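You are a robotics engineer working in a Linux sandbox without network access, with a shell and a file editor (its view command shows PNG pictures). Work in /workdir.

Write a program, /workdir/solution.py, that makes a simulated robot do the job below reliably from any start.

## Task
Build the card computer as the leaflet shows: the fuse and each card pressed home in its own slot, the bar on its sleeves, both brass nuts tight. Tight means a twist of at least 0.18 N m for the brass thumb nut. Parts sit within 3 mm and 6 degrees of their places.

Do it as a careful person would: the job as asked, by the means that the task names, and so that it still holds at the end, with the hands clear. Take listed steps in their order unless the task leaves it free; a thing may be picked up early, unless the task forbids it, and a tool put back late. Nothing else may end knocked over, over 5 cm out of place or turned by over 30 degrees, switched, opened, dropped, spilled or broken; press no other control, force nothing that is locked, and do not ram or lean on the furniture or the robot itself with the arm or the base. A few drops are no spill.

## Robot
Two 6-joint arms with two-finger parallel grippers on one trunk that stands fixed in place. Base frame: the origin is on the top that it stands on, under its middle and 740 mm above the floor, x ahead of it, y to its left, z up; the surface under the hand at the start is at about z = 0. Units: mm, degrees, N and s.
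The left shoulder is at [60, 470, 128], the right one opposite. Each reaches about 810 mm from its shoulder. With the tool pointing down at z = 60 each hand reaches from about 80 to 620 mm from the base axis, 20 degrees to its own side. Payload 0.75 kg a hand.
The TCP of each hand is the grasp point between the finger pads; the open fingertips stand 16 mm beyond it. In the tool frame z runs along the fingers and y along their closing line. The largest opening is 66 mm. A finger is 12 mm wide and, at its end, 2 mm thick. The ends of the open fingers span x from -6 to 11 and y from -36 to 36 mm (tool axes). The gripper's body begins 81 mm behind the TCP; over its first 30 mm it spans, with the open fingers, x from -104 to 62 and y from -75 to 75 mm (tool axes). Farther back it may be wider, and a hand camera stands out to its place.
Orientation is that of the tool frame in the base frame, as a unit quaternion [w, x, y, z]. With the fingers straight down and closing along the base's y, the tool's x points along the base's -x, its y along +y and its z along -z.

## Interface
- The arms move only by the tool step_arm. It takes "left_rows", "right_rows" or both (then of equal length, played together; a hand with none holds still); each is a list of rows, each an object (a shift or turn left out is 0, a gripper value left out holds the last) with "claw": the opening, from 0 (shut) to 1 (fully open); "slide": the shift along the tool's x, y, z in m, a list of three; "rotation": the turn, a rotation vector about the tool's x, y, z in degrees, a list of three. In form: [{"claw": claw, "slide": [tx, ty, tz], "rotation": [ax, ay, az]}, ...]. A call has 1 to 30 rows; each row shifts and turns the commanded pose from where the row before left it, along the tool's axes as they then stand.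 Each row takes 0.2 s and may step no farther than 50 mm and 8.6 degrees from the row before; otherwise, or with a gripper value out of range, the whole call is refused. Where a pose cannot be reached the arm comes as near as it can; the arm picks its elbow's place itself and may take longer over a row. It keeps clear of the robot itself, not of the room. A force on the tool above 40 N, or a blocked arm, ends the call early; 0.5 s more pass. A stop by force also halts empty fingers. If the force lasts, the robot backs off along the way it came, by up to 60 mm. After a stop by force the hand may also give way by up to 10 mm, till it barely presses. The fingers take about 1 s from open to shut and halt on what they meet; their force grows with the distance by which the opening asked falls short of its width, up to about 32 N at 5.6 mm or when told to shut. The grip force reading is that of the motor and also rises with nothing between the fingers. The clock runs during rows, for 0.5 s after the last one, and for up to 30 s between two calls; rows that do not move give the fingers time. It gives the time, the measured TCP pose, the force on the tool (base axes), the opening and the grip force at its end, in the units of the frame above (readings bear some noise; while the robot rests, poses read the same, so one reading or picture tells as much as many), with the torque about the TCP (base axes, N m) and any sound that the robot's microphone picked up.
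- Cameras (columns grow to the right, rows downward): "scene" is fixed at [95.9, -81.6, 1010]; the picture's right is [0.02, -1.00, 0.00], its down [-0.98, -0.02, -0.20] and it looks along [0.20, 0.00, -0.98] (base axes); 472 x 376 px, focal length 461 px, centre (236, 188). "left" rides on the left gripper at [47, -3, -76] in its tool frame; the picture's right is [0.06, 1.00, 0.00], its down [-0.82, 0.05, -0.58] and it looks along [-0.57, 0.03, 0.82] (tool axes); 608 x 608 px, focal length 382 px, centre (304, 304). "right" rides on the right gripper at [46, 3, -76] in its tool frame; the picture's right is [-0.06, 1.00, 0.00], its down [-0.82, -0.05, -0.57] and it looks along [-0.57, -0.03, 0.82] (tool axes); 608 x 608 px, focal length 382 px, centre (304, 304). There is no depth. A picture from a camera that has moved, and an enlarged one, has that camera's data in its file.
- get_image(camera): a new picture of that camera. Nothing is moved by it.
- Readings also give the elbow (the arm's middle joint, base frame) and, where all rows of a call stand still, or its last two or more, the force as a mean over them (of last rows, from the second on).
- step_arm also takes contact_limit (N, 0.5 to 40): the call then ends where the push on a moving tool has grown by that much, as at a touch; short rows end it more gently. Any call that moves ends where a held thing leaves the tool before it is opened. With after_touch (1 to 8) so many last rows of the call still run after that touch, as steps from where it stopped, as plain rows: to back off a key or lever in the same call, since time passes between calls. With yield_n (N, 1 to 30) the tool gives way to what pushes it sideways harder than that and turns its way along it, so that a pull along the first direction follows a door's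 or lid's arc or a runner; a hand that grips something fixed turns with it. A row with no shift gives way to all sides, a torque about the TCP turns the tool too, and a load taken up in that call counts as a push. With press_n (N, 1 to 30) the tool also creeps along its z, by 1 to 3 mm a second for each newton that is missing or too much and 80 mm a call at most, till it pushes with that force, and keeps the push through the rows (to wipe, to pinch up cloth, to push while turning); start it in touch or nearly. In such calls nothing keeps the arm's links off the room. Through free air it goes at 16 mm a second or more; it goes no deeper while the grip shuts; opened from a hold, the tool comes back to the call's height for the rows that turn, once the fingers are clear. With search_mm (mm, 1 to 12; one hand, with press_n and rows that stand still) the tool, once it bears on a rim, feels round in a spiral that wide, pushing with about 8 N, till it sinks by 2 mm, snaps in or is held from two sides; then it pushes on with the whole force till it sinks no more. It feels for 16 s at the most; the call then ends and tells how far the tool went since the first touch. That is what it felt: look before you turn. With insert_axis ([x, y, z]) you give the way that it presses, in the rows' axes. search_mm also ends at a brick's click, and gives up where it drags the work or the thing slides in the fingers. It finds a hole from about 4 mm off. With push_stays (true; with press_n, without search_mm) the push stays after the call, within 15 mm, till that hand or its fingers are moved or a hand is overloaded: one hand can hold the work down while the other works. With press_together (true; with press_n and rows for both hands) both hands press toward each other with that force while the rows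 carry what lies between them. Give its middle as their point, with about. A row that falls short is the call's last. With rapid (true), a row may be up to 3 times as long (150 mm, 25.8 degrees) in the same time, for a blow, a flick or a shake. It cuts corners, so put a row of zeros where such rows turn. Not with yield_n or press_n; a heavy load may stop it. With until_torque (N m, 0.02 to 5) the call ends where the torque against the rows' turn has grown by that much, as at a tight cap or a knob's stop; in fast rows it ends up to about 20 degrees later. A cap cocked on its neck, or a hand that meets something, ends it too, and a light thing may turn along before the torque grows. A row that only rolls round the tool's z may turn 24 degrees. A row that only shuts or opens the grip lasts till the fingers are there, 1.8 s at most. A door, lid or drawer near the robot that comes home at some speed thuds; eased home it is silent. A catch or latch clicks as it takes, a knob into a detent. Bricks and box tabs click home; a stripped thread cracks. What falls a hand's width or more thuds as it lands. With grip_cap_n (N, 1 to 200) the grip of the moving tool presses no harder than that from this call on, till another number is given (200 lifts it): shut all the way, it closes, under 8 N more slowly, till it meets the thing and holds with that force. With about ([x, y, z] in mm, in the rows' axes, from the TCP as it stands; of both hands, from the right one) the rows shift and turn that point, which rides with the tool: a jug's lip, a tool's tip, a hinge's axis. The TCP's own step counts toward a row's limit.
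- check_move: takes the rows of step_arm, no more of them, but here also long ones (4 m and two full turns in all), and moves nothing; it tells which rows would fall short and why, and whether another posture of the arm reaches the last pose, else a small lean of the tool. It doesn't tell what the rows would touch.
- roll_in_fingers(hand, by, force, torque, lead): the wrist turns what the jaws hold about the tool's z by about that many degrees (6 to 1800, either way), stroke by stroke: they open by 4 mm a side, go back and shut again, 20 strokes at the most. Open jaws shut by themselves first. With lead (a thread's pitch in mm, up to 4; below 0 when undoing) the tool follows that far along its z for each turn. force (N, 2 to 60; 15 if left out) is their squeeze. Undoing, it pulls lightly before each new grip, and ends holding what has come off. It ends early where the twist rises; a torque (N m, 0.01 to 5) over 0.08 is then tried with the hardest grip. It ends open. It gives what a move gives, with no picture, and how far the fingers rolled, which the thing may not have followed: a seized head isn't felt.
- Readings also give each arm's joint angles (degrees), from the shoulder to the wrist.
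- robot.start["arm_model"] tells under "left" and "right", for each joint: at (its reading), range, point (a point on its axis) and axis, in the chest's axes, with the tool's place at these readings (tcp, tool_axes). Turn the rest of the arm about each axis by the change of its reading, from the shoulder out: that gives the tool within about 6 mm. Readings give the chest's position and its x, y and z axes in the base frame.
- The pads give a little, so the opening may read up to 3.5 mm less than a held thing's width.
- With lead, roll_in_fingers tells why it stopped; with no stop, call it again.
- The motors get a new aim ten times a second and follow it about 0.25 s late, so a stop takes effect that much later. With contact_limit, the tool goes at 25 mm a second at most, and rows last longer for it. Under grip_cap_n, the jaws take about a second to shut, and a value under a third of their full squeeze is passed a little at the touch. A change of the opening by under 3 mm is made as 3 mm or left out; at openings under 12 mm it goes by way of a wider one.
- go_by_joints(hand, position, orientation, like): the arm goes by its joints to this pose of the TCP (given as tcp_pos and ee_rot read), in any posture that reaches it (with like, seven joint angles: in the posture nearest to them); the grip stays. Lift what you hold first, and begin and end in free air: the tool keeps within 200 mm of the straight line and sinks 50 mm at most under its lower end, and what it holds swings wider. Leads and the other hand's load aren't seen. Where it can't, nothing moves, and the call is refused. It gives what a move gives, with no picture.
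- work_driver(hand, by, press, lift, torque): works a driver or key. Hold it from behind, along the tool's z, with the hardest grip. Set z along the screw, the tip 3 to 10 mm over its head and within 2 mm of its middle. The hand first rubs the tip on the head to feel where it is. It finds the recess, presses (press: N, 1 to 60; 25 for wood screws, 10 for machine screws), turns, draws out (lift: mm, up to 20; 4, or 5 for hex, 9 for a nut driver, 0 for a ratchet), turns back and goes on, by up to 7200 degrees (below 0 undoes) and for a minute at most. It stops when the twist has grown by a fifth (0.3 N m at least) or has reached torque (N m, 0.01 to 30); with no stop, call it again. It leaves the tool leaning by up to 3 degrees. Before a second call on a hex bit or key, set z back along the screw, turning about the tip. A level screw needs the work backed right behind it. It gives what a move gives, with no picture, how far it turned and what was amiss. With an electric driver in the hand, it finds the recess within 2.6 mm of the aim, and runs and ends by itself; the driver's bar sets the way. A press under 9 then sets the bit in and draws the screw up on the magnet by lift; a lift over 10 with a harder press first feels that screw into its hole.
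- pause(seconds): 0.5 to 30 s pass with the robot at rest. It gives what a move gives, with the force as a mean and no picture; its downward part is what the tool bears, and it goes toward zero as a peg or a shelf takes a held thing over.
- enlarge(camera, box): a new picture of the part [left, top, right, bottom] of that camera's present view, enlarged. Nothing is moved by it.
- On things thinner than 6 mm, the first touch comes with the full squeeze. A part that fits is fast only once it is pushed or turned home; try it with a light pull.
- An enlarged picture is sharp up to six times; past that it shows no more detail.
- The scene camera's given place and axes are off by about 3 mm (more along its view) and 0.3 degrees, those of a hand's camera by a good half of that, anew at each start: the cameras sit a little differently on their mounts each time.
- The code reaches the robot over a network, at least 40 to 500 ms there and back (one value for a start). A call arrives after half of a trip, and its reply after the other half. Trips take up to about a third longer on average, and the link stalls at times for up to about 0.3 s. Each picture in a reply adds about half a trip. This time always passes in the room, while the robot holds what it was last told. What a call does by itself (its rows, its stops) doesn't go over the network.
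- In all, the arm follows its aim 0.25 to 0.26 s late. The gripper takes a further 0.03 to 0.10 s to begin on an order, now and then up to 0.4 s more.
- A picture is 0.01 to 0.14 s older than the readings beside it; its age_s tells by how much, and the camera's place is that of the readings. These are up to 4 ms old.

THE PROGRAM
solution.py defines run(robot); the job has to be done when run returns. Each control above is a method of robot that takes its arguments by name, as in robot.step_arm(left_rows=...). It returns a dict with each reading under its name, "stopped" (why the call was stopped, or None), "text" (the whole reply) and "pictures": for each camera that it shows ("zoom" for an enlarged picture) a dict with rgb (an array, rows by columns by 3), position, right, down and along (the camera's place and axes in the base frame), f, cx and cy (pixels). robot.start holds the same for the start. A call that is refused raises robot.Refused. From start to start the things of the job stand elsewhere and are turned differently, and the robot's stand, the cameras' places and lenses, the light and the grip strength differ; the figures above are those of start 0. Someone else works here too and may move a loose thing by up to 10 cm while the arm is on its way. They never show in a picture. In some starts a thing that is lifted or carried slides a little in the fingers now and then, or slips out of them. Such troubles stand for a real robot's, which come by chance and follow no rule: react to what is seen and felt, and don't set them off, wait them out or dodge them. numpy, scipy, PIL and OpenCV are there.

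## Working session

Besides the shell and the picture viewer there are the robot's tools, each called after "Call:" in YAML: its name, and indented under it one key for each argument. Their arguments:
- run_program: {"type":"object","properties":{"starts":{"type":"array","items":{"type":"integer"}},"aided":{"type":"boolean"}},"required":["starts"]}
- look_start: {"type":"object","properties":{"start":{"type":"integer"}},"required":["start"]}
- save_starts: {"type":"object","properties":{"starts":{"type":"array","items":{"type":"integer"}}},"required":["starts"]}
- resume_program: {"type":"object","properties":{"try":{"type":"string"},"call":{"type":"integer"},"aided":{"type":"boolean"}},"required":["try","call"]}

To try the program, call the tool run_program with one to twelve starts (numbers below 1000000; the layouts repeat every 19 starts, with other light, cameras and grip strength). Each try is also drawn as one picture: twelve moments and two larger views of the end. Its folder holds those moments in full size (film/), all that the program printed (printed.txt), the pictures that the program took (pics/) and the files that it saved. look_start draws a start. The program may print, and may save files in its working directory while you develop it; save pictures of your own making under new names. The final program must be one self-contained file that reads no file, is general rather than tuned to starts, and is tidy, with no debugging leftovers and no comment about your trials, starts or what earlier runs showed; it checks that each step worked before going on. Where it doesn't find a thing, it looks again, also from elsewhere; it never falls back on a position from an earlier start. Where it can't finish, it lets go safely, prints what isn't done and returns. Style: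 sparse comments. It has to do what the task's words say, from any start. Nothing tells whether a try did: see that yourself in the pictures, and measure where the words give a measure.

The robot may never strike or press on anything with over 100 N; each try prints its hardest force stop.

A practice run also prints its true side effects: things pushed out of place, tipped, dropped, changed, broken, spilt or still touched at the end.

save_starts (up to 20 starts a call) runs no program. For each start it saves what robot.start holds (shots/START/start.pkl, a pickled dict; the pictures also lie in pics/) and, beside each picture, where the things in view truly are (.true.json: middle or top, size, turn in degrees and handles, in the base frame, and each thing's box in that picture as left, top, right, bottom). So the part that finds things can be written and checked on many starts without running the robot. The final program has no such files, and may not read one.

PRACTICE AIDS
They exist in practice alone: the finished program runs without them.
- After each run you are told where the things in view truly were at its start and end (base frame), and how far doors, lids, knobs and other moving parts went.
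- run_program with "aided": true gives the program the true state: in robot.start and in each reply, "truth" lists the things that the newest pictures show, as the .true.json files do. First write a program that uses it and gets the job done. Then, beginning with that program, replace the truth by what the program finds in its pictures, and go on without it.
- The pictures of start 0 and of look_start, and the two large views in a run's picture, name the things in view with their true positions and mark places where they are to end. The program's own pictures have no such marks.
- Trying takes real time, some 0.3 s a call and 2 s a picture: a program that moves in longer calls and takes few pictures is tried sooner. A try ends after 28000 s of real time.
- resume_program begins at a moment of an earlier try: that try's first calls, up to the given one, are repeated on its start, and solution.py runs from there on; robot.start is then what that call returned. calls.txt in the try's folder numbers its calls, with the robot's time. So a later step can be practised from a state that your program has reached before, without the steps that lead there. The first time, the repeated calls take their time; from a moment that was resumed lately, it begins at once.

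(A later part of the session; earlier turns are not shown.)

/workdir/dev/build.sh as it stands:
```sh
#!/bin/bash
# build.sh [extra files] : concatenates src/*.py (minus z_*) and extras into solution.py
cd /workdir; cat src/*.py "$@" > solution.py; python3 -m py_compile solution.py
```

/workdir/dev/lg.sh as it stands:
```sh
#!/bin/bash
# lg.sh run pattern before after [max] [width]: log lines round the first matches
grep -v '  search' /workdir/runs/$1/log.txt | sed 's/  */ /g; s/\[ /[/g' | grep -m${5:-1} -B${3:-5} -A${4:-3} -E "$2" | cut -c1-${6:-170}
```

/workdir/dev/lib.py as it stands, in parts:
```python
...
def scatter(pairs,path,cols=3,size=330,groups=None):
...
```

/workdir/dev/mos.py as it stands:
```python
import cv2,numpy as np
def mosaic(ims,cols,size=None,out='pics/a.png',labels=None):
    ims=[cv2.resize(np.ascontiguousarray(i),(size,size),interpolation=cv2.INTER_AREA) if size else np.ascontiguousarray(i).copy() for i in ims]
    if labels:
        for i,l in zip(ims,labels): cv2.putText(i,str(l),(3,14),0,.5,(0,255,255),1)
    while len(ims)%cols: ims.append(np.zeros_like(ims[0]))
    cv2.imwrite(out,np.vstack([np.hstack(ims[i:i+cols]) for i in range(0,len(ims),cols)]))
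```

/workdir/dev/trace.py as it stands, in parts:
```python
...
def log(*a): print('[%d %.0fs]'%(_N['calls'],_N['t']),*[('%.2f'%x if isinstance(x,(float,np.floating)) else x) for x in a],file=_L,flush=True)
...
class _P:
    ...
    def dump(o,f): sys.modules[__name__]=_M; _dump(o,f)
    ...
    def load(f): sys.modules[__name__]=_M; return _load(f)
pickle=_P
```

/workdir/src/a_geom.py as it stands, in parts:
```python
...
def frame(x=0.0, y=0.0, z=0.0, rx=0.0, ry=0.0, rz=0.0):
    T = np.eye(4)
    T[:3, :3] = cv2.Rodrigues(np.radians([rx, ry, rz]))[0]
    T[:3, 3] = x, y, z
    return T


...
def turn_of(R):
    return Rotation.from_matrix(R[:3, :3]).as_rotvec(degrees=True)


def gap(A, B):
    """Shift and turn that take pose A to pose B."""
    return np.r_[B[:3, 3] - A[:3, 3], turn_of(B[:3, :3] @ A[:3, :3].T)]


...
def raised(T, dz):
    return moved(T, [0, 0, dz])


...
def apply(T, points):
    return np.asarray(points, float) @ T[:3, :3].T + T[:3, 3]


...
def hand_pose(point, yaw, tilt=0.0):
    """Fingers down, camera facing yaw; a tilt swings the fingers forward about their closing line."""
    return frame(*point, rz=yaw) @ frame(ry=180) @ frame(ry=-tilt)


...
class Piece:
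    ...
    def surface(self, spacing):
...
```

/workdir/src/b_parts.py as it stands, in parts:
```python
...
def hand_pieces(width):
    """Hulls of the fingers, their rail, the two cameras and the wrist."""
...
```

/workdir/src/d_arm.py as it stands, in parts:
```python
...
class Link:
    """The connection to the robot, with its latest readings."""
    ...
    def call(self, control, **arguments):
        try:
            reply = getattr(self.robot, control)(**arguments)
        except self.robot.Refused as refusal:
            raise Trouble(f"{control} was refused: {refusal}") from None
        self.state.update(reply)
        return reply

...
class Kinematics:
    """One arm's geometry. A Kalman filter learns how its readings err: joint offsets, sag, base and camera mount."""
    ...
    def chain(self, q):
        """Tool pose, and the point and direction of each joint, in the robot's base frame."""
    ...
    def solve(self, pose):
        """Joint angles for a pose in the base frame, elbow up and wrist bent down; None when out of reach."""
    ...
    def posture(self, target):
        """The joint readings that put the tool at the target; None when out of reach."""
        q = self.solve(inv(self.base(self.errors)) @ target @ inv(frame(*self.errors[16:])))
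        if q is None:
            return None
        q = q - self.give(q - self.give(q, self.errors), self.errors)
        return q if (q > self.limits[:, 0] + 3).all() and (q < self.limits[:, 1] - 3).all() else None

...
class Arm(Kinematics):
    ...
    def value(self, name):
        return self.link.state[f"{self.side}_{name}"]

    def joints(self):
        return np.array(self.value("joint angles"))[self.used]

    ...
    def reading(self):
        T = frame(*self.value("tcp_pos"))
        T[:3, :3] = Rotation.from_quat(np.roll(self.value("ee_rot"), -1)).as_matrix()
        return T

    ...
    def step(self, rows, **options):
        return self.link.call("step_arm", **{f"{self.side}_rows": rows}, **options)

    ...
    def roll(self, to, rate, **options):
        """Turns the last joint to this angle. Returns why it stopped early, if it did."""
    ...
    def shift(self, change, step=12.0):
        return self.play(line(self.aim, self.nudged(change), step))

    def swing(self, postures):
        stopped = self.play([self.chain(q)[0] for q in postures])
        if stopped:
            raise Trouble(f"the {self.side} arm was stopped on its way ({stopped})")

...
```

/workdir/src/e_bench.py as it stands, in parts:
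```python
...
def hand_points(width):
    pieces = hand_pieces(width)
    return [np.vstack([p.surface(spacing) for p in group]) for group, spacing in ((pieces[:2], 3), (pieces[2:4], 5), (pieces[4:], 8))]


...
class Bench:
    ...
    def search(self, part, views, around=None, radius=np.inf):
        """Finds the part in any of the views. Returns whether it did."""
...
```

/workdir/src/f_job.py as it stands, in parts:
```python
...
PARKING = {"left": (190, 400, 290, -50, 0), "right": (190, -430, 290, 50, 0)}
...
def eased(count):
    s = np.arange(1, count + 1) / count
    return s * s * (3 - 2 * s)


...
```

```bash
cd /workdir; cat > dev/e16.py <<'E'
def run(robot):
  try:
    link=Link(robot); arms=[Arm(link,s) for s in('right','left')]; rng=np.random.default_rng(1); out=[]
    for arm in arms:
        x,y,z,yaw,tilt=PARKING[arm.side]; q0=arm.joints(); q1=arm.solve(hand_pose((x,y,z),yaw,tilt)); arm.swing([q0+(q1-q0)*s for s in eased(20)])
    arm=arms[0]
    def show(t,r): log(t,gap(arm.reading(),arm.aim),r.get('stopped'),[l for l in r['text'].split('\n') if ':' not in l[:26] or 'hand' in l[:12]][:4])
    def quat(T): return np.roll(Rotation.from_matrix(T[:3,:3]).as_quat(),1).tolist()
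    show('start',arm.step([{}]))
    for k in range(2):
        arm.aim=arm.reading(); r=link.call('go_by_joints',hand='right',position=arm.aim[:3,3].tolist(),orientation=quat(arm.aim),like=arm.value('joint angles')); show('gbj',r)
        show(' rest',arm.step([{}]*2)); arm.shift([0,0,20]); show(' up',arm.step([{}])); arm.shift([0,0,-20]); show(' down',arm.step([{}]))
    q0=arm.solve(arm.aim); log('limits',arm.limits.T,'pivots',arm.pivots)
    while len(out)<500:
        c=(60,-470) if rng.random()<.55 else (0,0); a=rng.uniform(-180,180); d=rng.uniform(60,330)
        p=(c[0]+d*np.cos(np.radians(a)),c[1]+d*np.sin(np.radians(a)),rng.choice([15,15,70,150,260]))
        if p[0]<-40 or p[1]<-560: continue
        T=hand_pose(p,rng.uniform(-180,180),rng.choice([0,0,rng.uniform(-55,55)])); q=arm.posture(T); qa=arm.posture(raised(T,270-p[2]))
        if q is None or q[2]<26: continue
        qs=[q0+(q-q0)*s for s in np.linspace(0,1,21)]; Ts=[arm.aim]+[arm.chain(k)[0] for k in qs[1:]]
        steps=[inv(a)@b for a,b in zip(Ts,Ts[1:])]
        try: r=robot.check_move(right_rows=[{"slide":(s[:3,3]/1000).tolist(),"rotation":turn_of(s).tolist()} for s in steps]); t=r['text']
        except robot.Refused as e: t='REFUSED '+str(e)
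        out.append((qs,t))
        if len(out)<7: log(t[:300])
    pickle.dump(out,open('checks.pkl','wb'))
  except Exception: log(traceback.format_exc()[-600:])
E
dev/build.sh dev/trace.py dev/e16.py
```

```text
(no output)
```

Call:
run_program:
  starts: [9]

```text
start 9: the program ran to its end; ended at 216 s after 515 calls; force stops 0; side effects: none; picture: runs/036_start9/film.png
truly, at the start (base frame, mm): holding bar middle [325.0, -229.0, 18.0], turned -88.0 degrees; spacer sleeve middle [422.0, 175.0, 46.0], turned 92.0 degrees; spacer sleeve middle [423.0, 129.0, 46.0], turned 92.0 degrees; processor card middle [232.0, 50.0, 44.0], turned -89.0 degrees; memory card middle [136.0, 48.0, 44.0], turned -89.0 degrees; program card middle [296.0, 51.0, 44.0], turned -89.0 degrees; video card middle [168.0, 49.0, 44.0], turned -89.0 degrees; sound card middle [264.0, 51.0, 44.0], turned -89.0 degrees; serial card middle [200.0, 49.0, 44.0], turned -89.0 degrees; green blade fuse middle [395.0, -188.0, 5.0], turned 111.0 degrees; brass thumb nut middle [278.0, -319.0, 7.0], turned 110.0 degrees; brass thumb nut middle [80.0, -206.0, 7.0], turned 149.0 degrees; black thumb nut middle [335.0, 255.0, 79.0], turned -90.0 degrees; pink peg holder middle [423.0, 125.0, 13.0], turned -88.0 degrees; pink card holder middle [217.0, 50.0, 18.0], turned -89.0 degrees; power supply cover middle [335.0, 313.0, 53.0], turned -90.0 degrees
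truly, at the end (base frame, mm): holding bar middle [325.0, -229.0, 18.0], turned -88.0 degrees; spacer sleeve middle [422.0, 175.0, 46.0], turned 92.0 degrees; spacer sleeve middle [423.0, 129.0, 46.0], turned 92.0 degrees; processor card middle [232.0, 50.0, 44.0], turned -89.0 degrees; memory card middle [136.0, 48.0, 44.0], turned -89.0 degrees; program card middle [296.0, 51.0, 44.0], turned -89.0 degrees; video card middle [168.0, 49.0, 44.0], turned -89.0 degrees; sound card middle [264.0, 51.0, 44.0], turned -89.0 degrees; serial card middle [200.0, 49.0, 44.0], turned -89.0 degrees; green blade fuse middle [395.0, -188.0, 5.0], turned 111.0 degrees; brass thumb nut middle [278.0, -319.0, 7.0], turned 110.0 degrees; brass thumb nut middle [80.0, -206.0, 7.0], turned 149.0 degrees; black thumb nut middle [335.0, 371.0, 79.0], turned -90.0 degrees; power supply cover middle [335.0, 313.0, 53.0], turned -90.0 degrees; black thumb nut middle [335.0, 255.0, 79.0], turned -90.0 degrees; pink module holder middle [285.0, 466.0, 11.0], turned -90.0 degrees
```

```bash
cd /workdir; cut -c1-330 runs/036_start9/log.txt | sed 's/  */ /g' | head -40; python3 - <<'E'
import pickle,re,collections
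out=pickle.load(open('/workdir/runs/036_start9/checks.pkl','rb'))
print(collections.Counter(re.sub(r'[0-9.]+','N',t)[:150] for q,t in out).most_common(12))
E
```

```text
[3 11s] start [-0.6 -0.1 0.2 -0.1 -0.1 0.2] None ["right joints allow a turn about the tool's z of: [200.0, -140.0]"]
[4 12s] gbj [0. 0.2 0.1 0. 0. 0. ] None []
[5 14s] rest [ 0.1 0.2 0.3 0. -0.1 -0. ] None ["right joints allow a turn about the tool's z of: [200.0, -140.0]"]
[7 16s] up [ 1.6 0.2 3.5 0.1 -0.2 -0. ] None ["right joints allow a turn about the tool's z of: [200.0, -140.0]"]
[9 19s] down [-1.3 -0.2 1.4 0.3 -0.9 -0. ] None ["right joints allow a turn about the tool's z of: [200.0, -140.0]"]
[10 20s] gbj [0. 0.1 0.2 0. 0. 0. ] None []
[11 21s] rest [ 0.1 0.1 0.3 -0.1 -0. 0. ] None ["right joints allow a turn about the tool's z of: [200.0, -140.0]"]
[13 24s] up [ 1.2 0.3 2.5 -0. -0.3 -0.1] None ["right joints allow a turn about the tool's z of: [200.0, -140.0]"]
[15 26s] down [-1.8 -0.5 0.4 0.3 -0.9 -0.1] None ["right joints allow a turn about the tool's z of: [200.0, -140.0]"]
[15 26s] limits [[-175. -104. 2. -175. -105. -175.]
 [ 175. 70. 178. 175. 126. 175.]] pivots [[ 60.2 -470. 79.7]
 [ 60.2 -470. 127.7]
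 [ 96.7 -428.1 428.5]
 [ 221.7 -284.2 489.1]
 [ 284.3 -212.2 519.3]
 [ 283.6 -212.9 414.6]]
[15 26s] every row is in reach
[15 26s] right hand would fall short: row 17, 18, 19, 20 (row 17: the arm would meet the robot's body; short by 15.0 mm and 7.0 degrees; no clear posture reaches the last pose from here)
[15 26s] every row is in reach
[15 26s] every row is in reach
[15 26s] right hand would fall short: row 17, 18, 19, 20 (row 17: the arm would meet the robot's body; short by 13.0 mm and 4.0 degrees; no clear posture reaches the last pose from here)
[15 26s] right hand would fall short: row 17, 18, 19, 20 (row 17: the arm would meet the robot's body; short by 16.0 mm and 3.0 degrees; no clear posture reaches the last pose from here; it does with the tool turned by [-8.0, -19.0, -22.0] degrees about the base axes)
[('every row is in reach', 371), ("right hand would fall short: row N (row N: the arm would meet the robot's body; short by N mm and N degrees; no clear posture reaches the last pose fr", 27), ("right hand would fall short: row N, N, N, N (row N: the arm would meet the robot's body; short by N mm and N degrees; no clear posture reaches the las", 22), ("right hand would fall short: row N, N, N (row N: the arm would meet the robot's body; short by N mm and N degrees; no clear posture reaches the last p", 22), ("right hand would fall short: row N, N, N, N, N, N, N (row N: the arm would meet the robot's body; short by N mm and N degrees; no clear posture reache", 17), ("right hand would fall short: row N, N, N, N, N (row N: the arm would meet the robot's body; short by N mm and N degrees; no clear posture reaches the ", 12), ("right hand would fall short: row N, N (row N: the arm would meet the robot's body; short by N mm and N degrees; no clear posture reaches the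 last pose", 11), ("right hand would fall short: row N, N, N, N, N, N (row N: the arm would meet the robot's body; short by N mm and N degrees; no clear posture reaches t", 10), ("right hand would fall short: row N, N, N, N, N, N, N, N (row N: the arm would meet the robot's body; short by N mm and N degrees; no clear posture rea", 5), ("right hand would fall short: row N, N (row N: the arm would meet the robot's body; short by N mm and N degrees; another posture of the arm reaches the", 1), ("right hand would fall short: row N, N, N (row N: the arm would meet the robot's body; short by N mm and N degrees; another posture of the arm reaches ", 1), ("right hand would fall short: row N, N, N, N, N, N, N, N, N (row N: the arm would meet the robot's body; short by N mm and N degrees; no clear posture ", 1)]
```

```bash
cd /workdir/dev; cat > k9.py <<'E'
from lib import *
import re
st=pickle.load(open('/workdir/shots/9/start.pkl','rb')); K=Kinematics(st,'right')
out=pickle.load(open('/workdir/runs/036_start9/checks.pkl','rb')); P=np.vstack(hand_points(66)); ok=[];bad=[]
def feat(q):
    T,pts,ax=K.chain(q); p=apply(T,P); a=norm(p[:,:2],axis=1); b=norm(p[:,:2]-[60,-470],axis=1)
    fore=np.linspace(pts[2],pts[4],10); up=np.linspace(pts[1],pts[2],10)
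    d=norm(p[::3,None]-up,axis=2).min()
    return np.r_[a.min(),p[a.argmin(),2],b.min(),p[b.argmin(),2],d,norm(fore[:,:2],axis=1).min(),q]
for qs,t in out:
    m=re.search(r'short: row (\d+)',t)
    if m: k=int(m.group(1)); bad.append(feat(qs[k])); ok.append(feat(qs[k-1]))
    else: ok.append(feat(qs[-1]))
ok,bad=np.array(ok),np.array(bad); al=np.vstack([ok,bad]); g=np.r_[np.zeros(len(ok)),np.ones(len(bad))*2]
n=al[:,0]<150
scatter([('pole d/z',al[n,0],al[n,1])],'/tmp/k1.png',cols=1,size=400,groups=g[n]); n=al[:,0]>130
scatter([('base d/z',al[n,2],al[n,3]),('upper/q3',al[n,4],al[n,8])],'/tmp/k2.png',cols=2,size=400,groups=g[n])
cv2.imwrite('/tmp/k.png',np.hstack([cv2.imread('/tmp/k1.png'),cv2.imread('/tmp/k2.png')]))
print(bad[bad[:,0]>100][np.argsort(-bad[bad[:,0]>100][:,2])[:8]].round(0))
print(bad[bad[:,2]>250][np.argsort(-bad[bad[:,2]>250][:,0])[:8]].round(0))
E
python3 k9.py
```

```text
[[ 408.  127.  112.   66.  127.  463.   19.   -5.  137.   -7.   85.  -13.]
 [ 261.  134.  109.  134.  112.  339.   68.  -21.  154.    0.   47.   38.]
 [ 303.  134.  106.  107.  106.  382.   49.  -21.  154.    0.   47.   45.]
 [ 263.  244.  105.   84.  111.  332.   55.   -4.  136.  -12.   90.  148.]
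 [ 389.  255.  105.   96.  105.  447.   27.  -16.  153.    0.   44.  122.]
 [ 296.  108.  101.   96.  101.  387.   46.  -17.  153.    0.   44. -118.]
 [ 216.  123.  101.   96.  102.  295.  101.  -16.  153.    0.   44.  -68.]
 [ 570.  132.   98.  132.   98.  465.  -68.  -13.  143.  -18.   81.  -19.]]
[[  41.   54.  336.  171.  241.  177.   76.   26.  107.   61.   36.   81.]
 [  37.   93.  510.  116.  241.    9.   98.   53.   46.    0.   81.  -26.]
 [  37.   23.  281.  231.  221.  142.   88.   12.  119.   31.   36.  104.]
 [  29.  241.  310.  183.  231.   96.   94.    9.  104.    0.   68.  -51.]
 [  29.   63.  346.   96.  231.   96.   87.   23.  100.    0.   56.   61.]
 [  29.  255.  473.  116.  249.   54.   91.   44.   63.    0.   73.    4.]
 [  23.   82.  315.  115.  236.   83.   99.   16.  107.    0.   57. -122.]
 [  21.   96.  484.   96.  252.   35.   93.   50.   52.    0.   78.   86.]]
```

View /tmp/k.png

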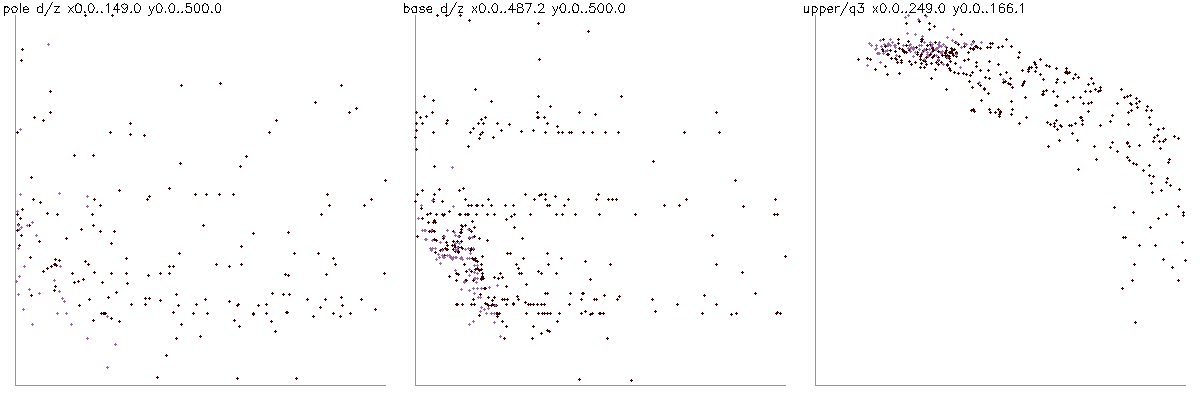

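```bash
cd /workdir/dev; cat > k10.py <<'E'
from lib import *
import re
st=pickle.load(open('/workdir/shots/9/start.pkl','rb')); K=Kinematics(st,'right')
out=pickle.load(open('/workdir/runs/036_start9/checks.pkl','rb')); Q=[];Y=[]
for qs,t in out:
    m=re.search(r'short: row (\d+)',t)
    if m: k=int(m.group(1)); Q+=[qs[k],qs[k-1]]; Y+=[1,0]
    else: Q.append(qs[-1]); Y.append(0)
Q,Y=np.array(Q),np.array(Y); Ts=np.array([K.chain(q)[0] for q in Q])
n=norm(Ts[:,:2,3],axis=1)>200; Q,Y,Ts=Q[n],Y[n],Ts[n]
print('q3 ok max',np.sort(Q[Y==0,2])[-12:].round(0),'bad',np.sort(Q[Y==1,2]).round(0)[::6])
for yaw in (0,90): print('nut',K.solve(hand_pose((15,-331,19),yaw)))
n=Q[:,2]<152; Q,Y,Ts=Q[n],Y[n],Ts[n]
col=np.linspace([60,-470,0],[60,-470,128],12)
pieces=hand_pieces(66); names='b b k k rail cam bracket wrist'.split()
D=np.array([[norm(apply(T,p.surface(14))[:,None]-col,axis=2).min() for p in pieces] for T in Ts]); D=np.c_[D[:,:4].min(1),D[:,4:]]
print('ok min: fingers rail cam bracket wrist',np.sort(D[Y==0],0)[[0,2,5]].round(0))
thr=np.sort(D[Y==0],0)[1]; un=(Y==1)&(D>thr).all(1); print('bad',Y.sum(),'unexplained',un.sum()); print(np.c_[D,Q][un].round(0)[:14])
E
python3 k10.py
```

```text
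q3 ok max [155. 155. 155. 155. 155. 157. 160. 161. 162. 162. 163. 166.] bad [136. 146. 148. 149. 149. 150. 151. 151. 152. 152. 153. 153. 153. 154. 155. 160.]
nut [107.94 -24.77 158.21   0.03  46.59 107.89]
nut [108.01 -24.74 158.19   0.03  46.58  17.96]
ok min: fingers rail cam bracket wrist [[ 30.  67.  75.  69. 101.]
 [ 37.  70.  79.  73. 102.]
 [ 47.  73.  87.  95. 107.]]
bad 50 unexplained 42
[[  82.   93.   86.  163.  103.  -28.  -40.  151.    0.   70.   31.]
 [  41.   70.  103.  121.  108.  101.  -53.  151.    0.   82.   73.]
 [  72.   76.  131.  127.  124.  120.  -42.  149.    0.   73.   93.]
 [  76.   74.  131.  136.  119.   61.  -39.  150.    0.   69.   81.]
 [  90.   81.  144.  151.  121.   38.  -22.  151.  -22.   66.  106.]
 [ 105.  145.  189.  169.  175.   55.   -4.  136.  -12.   90.  148.]
 [  40.   70.  112.  103.  106.  -61.  -53.  151.    0.   82. -108.]
 [ 110.  111.   85.  180.  119.  111.  -24.  150.    2.   70.   -3.]
 [  43.   82.  108.  130.  116.  -90.  -54.  149.    0.   85.   69.]
 [  72.  111.   97.  166.  132.   59.  -23.  146.    5.   88.    1.]
 [  89.   84.  158.  106.  105.  -10.  -31.  152.    0.   59. -125.]
 [  45.   83.  106.  134.  114. -116.  -54.  149.    0.   85.  -62.]
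 [  67.   78.  117.  149.  112. -109.  -42.  149.    0.   73.  -63.]
 [  64.   76.  138.  111.  107.   97.  -43.  150.    0.   74.  121.]]
```

```bash
cd /workdir; cat > dev/e16.py <<'E'
import re
def run(robot):
  try:
    link=Link(robot); arms=[Arm(link,s) for s in('right','left')]
    for arm in arms:
        x,y,z,yaw,tilt=PARKING[arm.side]; q0=arm.joints(); q1=arm.solve(hand_pose((x,y,z),yaw,tilt)); arm.swing([q0+(q1-q0)*s for s in eased(20)])
    arm=arms[0]; q0=arm.solve(arm.aim)
    def check(q):
        qs=[q0+(q-q0)*s for s in np.linspace(0,1,13)]; Ts=[arm.aim]+[arm.chain(k)[0] for k in qs[1:]]
        return robot.check_move(right_rows=[{"slide":(s[:3,3]/1000).tolist(),"rotation":turn_of(s).tolist()} for s in [inv(a)@b for a,b in zip(Ts,Ts[1:])]])
    for p in((15,-331,19),(15,-331,70),(20,-340,19),(156,-336,19),(80,-206,19)):
      for tilt in (0,15):
        res=[]
        for yaw in range(0,360,30):
            T=frame(*p,rz=108)@frame(ry=-tilt)@frame(rz=yaw)@frame(ry=180); q=arm.posture(T)
            if q is None: res.append('--'); continue
            r=check(q); m=re.search(r'by ([\d.]+) mm',r['text']); res.append('%d:%s'%(q[5],m.group(1) if m else 'ok'))
            if m: last=r
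        log(p,tilt,q,*res)
    log({k:v for k,v in last.items() if k!='pictures'})
  except Exception: log(traceback.format_exc()[-600:])
E
dev/build.sh dev/trace.py dev/e16.py
```

```text
(no output)
```

Call:
run_program:
  starts: [5]

```text
start 5: the program ran to its end; ended at 18 s after 113 calls; force stops 0; side effects: none; picture: runs/037_start5/film.png
truly, at the start (base frame, mm): holding bar middle [188.0, -288.0, 18.0], turned -97.0 degrees; spacer sleeve middle [346.0, 112.0, 46.0], turned 89.0 degrees; spacer sleeve middle [345.0, 66.0, 46.0], turned 89.0 degrees; processor card middle [212.0, 14.0, 44.0], turned -88.0 degrees; memory card middle [116.0, 10.0, 44.0], turned -88.0 degrees; program card middle [276.0, 16.0, 44.0], turned -88.0 degrees; video card middle [148.0, 11.0, 44.0], turned -88.0 degrees; sound card middle [244.0, 15.0, 44.0], turned -88.0 degrees; serial card middle [180.0, 13.0, 44.0], turned -88.0 degrees; green blade fuse middle [195.0, 113.0, 4.0], turned 161.0 degrees; brass thumb nut middle [15.0, -331.0, 7.0], turned -169.0 degrees; brass thumb nut middle [84.0, -167.0, 7.0], turned -34.0 degrees; pink peg holder middle [345.0, 62.0, 13.0], turned -91.0 degrees; black thumb nut middle [235.0, 205.0, 79.0], turned -90.0 degrees; computer leaflet middle [521.0, -206.0, 133.0], turned -100.0 degrees; pink bar rest middle [188.0, -288.0, 7.0], turned -97.0 degrees
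truly, at the end (base frame, mm): holding bar middle [188.0, -288.0, 18.0], turned -97.0 degrees; spacer sleeve middle [346.0, 112.0, 46.0], turned 89.0 degrees; spacer sleeve middle [345.0, 66.0, 46.0], turned 89.0 degrees; processor card middle [212.0, 14.0, 44.0], turned -88.0 degrees; memory card middle [116.0, 10.0, 44.0], turned -88.0 degrees; program card middle [276.0, 16.0, 44.0], turned -88.0 degrees; video card middle [148.0, 11.0, 44.0], turned -88.0 degrees; sound card middle [244.0, 15.0, 44.0], turned -88.0 degrees; serial card middle [180.0, 13.0, 44.0], turned -88.0 degrees; green blade fuse middle [195.0, 113.0, 4.0], turned 161.0 degrees; brass thumb nut middle [15.0, -331.0, 7.0], turned -169.0 degrees; brass thumb nut middle [84.0, -167.0, 7.0], turned -34.0 degrees; black thumb nut middle [235.0, 321.0, 79.0], turned -90.0 degrees; burnt regulator module middle [190.0, 412.0, 29.0], turned -90.0 degrees; power supply cover middle [235.0, 263.0, 53.0], turned -90.0 degrees; pink module holder middle [185.0, 415.0, 11.0], turned -90.0 degrees
```

```bash
cd /workdir; cut -c1-500 runs/037_start5/log.txt | sed 's/  */ /g' | head -40
```

```text
[2 10s] (15, -331, 19) 0 [108. -24.6 158.2 0. 46.4 29.9] 0:ok -30:12.0 -60:29.0 -90:25.0 -120:31.0 -150:30.0 -- 149:31.0 119:26.0 89:28.0 59:14.0 29:10.0
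[2 10s] (15, -331, 19) 15 [108. -38.1 167.2 0. 36. 29.9] 0:23.0 -30:30.0 -60:20.0 -90:17.0 -120:20.0 -150:5.0 -- 149:21.0 119:19.0 89:15.0 59:30.0 29:27.0
[2 10s] (15, -331, 70) 0 [108. -34.1 152. 0. 62.2 29.9] 0:ok -30:ok -60:30.0 -90:29.0 -120:23.0 -150:ok -- 149:ok 119:5.0 89:6.0 59:20.0 29:ok
[2 10s] (15, -331, 70) 15 [108. -48.4 159.7 0. 53.8 29.9] 0:ok -30:19.0 -60:13.0 -90:12.0 -120:11.0 -150:7.0 -- 149:9.0 119:14.0 89:15.0 59:26.0 29:ok
[2 10s] (20, -340, 19) 0 [107.2 -27.2 159.9 0. 47.4 29.1] 0:ok -30:21.0 -60:11.0 -90:9.0 -120:11.0 -150:19.0 -- 149:13.0 119:13.0 89:8.0 59:19.0 29:23.0
[2 10s] (20, -340, 19) 15 [106.7 -41.9 168.6 0.6 38.3 28.2] -1:12.0 -31:11.0 -61:28.0 -91:26.0 -121:28.0 -151:17.0 -- 148:26.0 118:29.0 88:21.0 58:4.0 28:12.0
[2 10s] (156, -336, 19) 0 [ 54.5 -20.2 155.1 0. 45.2 -23.6] -53:16.0 -83:3.0 -113:21.0 -143:14.0 -- 156:ok 126:23.0 96:17.0 66:3.0 36:6.0 6:ok -23:ok
[2 10s] (156, -336, 19) 15 [ 37.3 -24.4 159.9 21.7 41.6 -56.7] -86:9.0 -116:15.0 -146:11.0 -- 153:16.0 123:ok 93:15.0 63:10.0 33:14.0 3:10.0 -26:4.0 -56:7.0
[2 10s] (80, -206, 19) 0 [ 85.7 -1.5 136.2 0. 45.4 7.6] -22:ok -52:ok -82:ok -112:ok -142:ok -- 157:ok 127:ok 97:ok 67:ok 37:ok 7:ok
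[2 10s] (80, -206, 19) 15 [ 80.6 -8.3 145.9 13.9 29.8 -8.9] -38:ok -68:ok -98:ok -128:ok -158:ok 171:ok 141:ok 111:ok 81:ok 51:ok 21:ok -8:ok
[2 10s] {'stopped': None, 'text': "right hand would fall short: row 12 (row 12: the arm would meet the robot's body; short by 7.0 mm and 0.0 degrees; no clear posture reaches the last pose from here; it does with the tool turned by [-13.0, -8.0, -1.0] degrees about the base axes)", 'right hand would fall short': "row 12 (row 12: the arm would meet the robot's body; short by 7.0 mm and 0.0 degrees; no clear posture reaches the last pose from here; it does with the tool turned by [-13.0, -8.0, -1.
```

```bash
cd /workdir; for s in 4 8; do dev/lg.sh 035_start$s 'sleeve is not where' 6 0 1 150; done; dev/lg.sh 035_start0 'FETCH fuse' 0 22 1 150; grep -m1 found runs/035_start0/log.txt
```

```text
[649 932s] SURVEY
[681 994s] found sle[117 157 40] sle[115 204 40] bar[-13 -147 18] nut[-149 -222 8] nut[-208 -39 8]
[681 994s] FETCH sleeve
[681 994s] plan sleeve 4.17 right True pick [57.3 38.7 63.6 -11.1 61.6 -151.3] lean 20 put [34.6 21.7 90.4 20.6 64.3 98.2] lean 20 
[683 1011s] travel miss [-2.3 -2.5 8.9]
[684 1011s] confirm False moved [0. 0. 0. 0. 0. 0.] at [116.8 157.3 -0.5 -0. -0. 0. ]
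[684 1011s] TROUBLE in fetch the sleeve is not where it was
[939 1543s] SNAP w7
[939 1543s] FETCH sleeve
[939 1543s] plan sleeve 18.38 right True pick [49.2 53.6 47. 33.6 37.4 -45.3] lean 50 put [26.4 41.7 67.6 50.8 80.6 -107.3] lean 50 
[945 1568s] travel miss [1. 4.4 -48.3]
[946 1568s] locate right False [0. 0. -0. 0. -0. 0.]
[946 1568s] confirm False moved [0. 0. 0. 0. 0. 0.] at [135.3 214.4 -0.1 0.1 -0. 0. ]
[946 1568s] TROUBLE in fetch the sleeve is not where it was
[715 1072s] FETCH fuse
[715 1072s] plan fuse 8.87 left False pick [48. 42.4 71.3 28.4 46.7 -55.3] lean 30 put [83.7 47.7 58.4 2.9 54.3 -6.3] lean 20 [-220.9 -59.8 4.4 -69.3 
[719 1091s] travel miss [-2.5 3.1 -8.6]
[720 1091s] confirm False moved [0. 0. 0. 0. 0. 0.] at [65.2 63.4 4.4 -76.7 77. 65.9]
[720 1091s] TROUBLE in fetch the fuse is not where it was
[720 1091s] LET GO fuse False
[726 1100s] lift 5 [0.3 1.9 31.9 1.5 0.6 0.2]
[726 1100s] SURVEY
[729 1111s] travel miss [-0.2 -17.6 60.3]
[757 1164s] found fus[65 67 4] sle[122 267 40] sle[125 220 40] bar[-12 -121 18] nut[-138 -221 9] nut[-238 14 9]
[757 1164s] FETCH fuse
[757 1164s] TROUBLE in choose the fuse is out of reach
[757 1164s] LET GO fuse False
[757 1164s] SURVEY
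[785 1232s] found fus[65 72 3] sle[125 214 40] sle[125 274 41] bar[2 -122 18] nut[-138 -221 9] nut[-238 14 8]
[785 1232s] FETCH fuse
[785 1232s] TROUBLE in choose the fuse is out of reach
[785 1232s] LET GO fuse False
[785 1232s] SURVEY
[813 1301s] found fus[65 71 3] sle[122 269 40] sle[126 222 40] bar[2 -122 18] nut[-238 14 8] nut[-138 -220 9]
[813 1301s] FETCH fuse
[813 1301s] TROUBLE in choose the fuse is out of reach
[813 1301s] LET GO fuse False
[28 58s]   found vid[-77 186  74] sou[ 17 202  73] ser[-46 191  73] pro[-14 197  73] mem[-109  180   72] pro[ 48 207  73] fus[66 73  1] sle[125 221  40] sle[121 268  40] bar[   2 -122   18] nut[-137 -221    9] nut[-238   14    8]
```

```bash
cd /workdir; python3 - <<'E'
import cv2,numpy as np
ims=[cv2.resize(cv2.imread(f'runs/035_start{s}/c{c}.jpg'),(450,450),interpolation=cv2.INTER_AREA) for s,c in((4,684),(8,946),(0,720))]
cv2.imwrite('/tmp/m.jpg',np.hstack(ims))
E
grep -h 'found' runs/035_start4/log.txt | sed 's/  */ /g' | cut -c1-260 | head -3;  grep -h 'found' runs/035_start8/log.txt | sed 's/  */ /g' | cut -c1-260 | head -4; python3 - <<'E'
import json,glob
for s in (0,4,8):
  seen=set()
  for f in glob.glob(f'/workdir/shots/{s}/pics/*.true.json'):
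    d=json.load(open(f))
    for t in (d if isinstance(d,list) else d.get('things',d)):
      if any(k in t['name'] for k in ('fuse','sleeve')): seen.add((t['name'],str(t['centre']),t['yaw'],t['tilt'],str(t['foot_top_z'])))
  print(s,seen)
E
```

```text
[28 54s] found vid[-69 175 73] sou[ 27 174 73] ser[-37 173 73] pro[ -6 175 74] mem[-101 174 74] pro[ 59 175 73] fus[-189 105 5] sle[113 162 42] sle[115 205 40] bar[ 1 -148 18] nut[-208 -39 9] nut[-149 -222 8]
[401 576s] found mem[-102 169 73] pro[ 58 171 73] fus[-189 104 5] sle[114 206 40] sle[113 163 42] bar[ 1 -149 18] nut[-208 -40 8] nut[-149 -223 9]
[681 994s] found sle[117 157 40] sle[115 204 40] bar[ -13 -147 18] nut[-149 -222 8] nut[-208 -39 8]
[28 64s] found vid[-69 167 72] sou[ 27 173 73] ser[-37 170 73] pro[ -5 171 73] mem[-101 165 73] pro[ 61 176 73] fus[-225 80 5] sle[135 212 40] sle[130 259 40] bar[ -77 -119 18] nut[ 27 -198 9] nut[-173 -224 9]
[830 1353s] found fus[-224 80 5] sle[135 214 40] sle[130 262 40] bar[ -77 -120 18] nut[-173 -223 9] nut[ 27 -199 8]
[984 1648s] found sle[137 212 40] sle[131 259 40] bar[ -77 -119 18] nut[ 27 -198 8] nut[-173 -224 10]
[1024 1739s] found sle[135 214 40] sle[130 261 40] bar[ -77 -119 18] nut[ 27 -198 8] nut[-173 -223 9]
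0 {('spacer sleeve', '[459.0, 117.0, 46.0]', 95.0, 0, '[6.0, 87.0]'), ('green blade fuse', '[402.0, -17.0, 5.0]', 1.0, 75, '[-3.0, 14.0]'), ('spacer sleeve', '[456.0, 163.0, 46.0]', 95.0, 0, '[6.0, 87.0]')}
4 {('green blade fuse', '[96.0, -46.0, 4.0]', 127.0, 90, '[0.0, 9.0]'), ('spacer sleeve', '[401.0, 18.0, 46.0]', 92.0, 0, '[6.0, 87.0]'), ('spacer sleeve', '[399.0, 63.0, 46.0]', 92.0, 0, '[6.0, 87.0]')}
8 {('spacer sleeve', '[464.0, 154.0, 46.0]', 96.0, 0, '[6.0, 87.0]'), ('spacer sleeve', '[470.0, 109.0, 46.0]', 96.0, 0, '[6.0, 87.0]'), ('green blade fuse', '[110.0, -21.0, 4.0]', 118.0, 90, '[0.0, 9.0]')}
```

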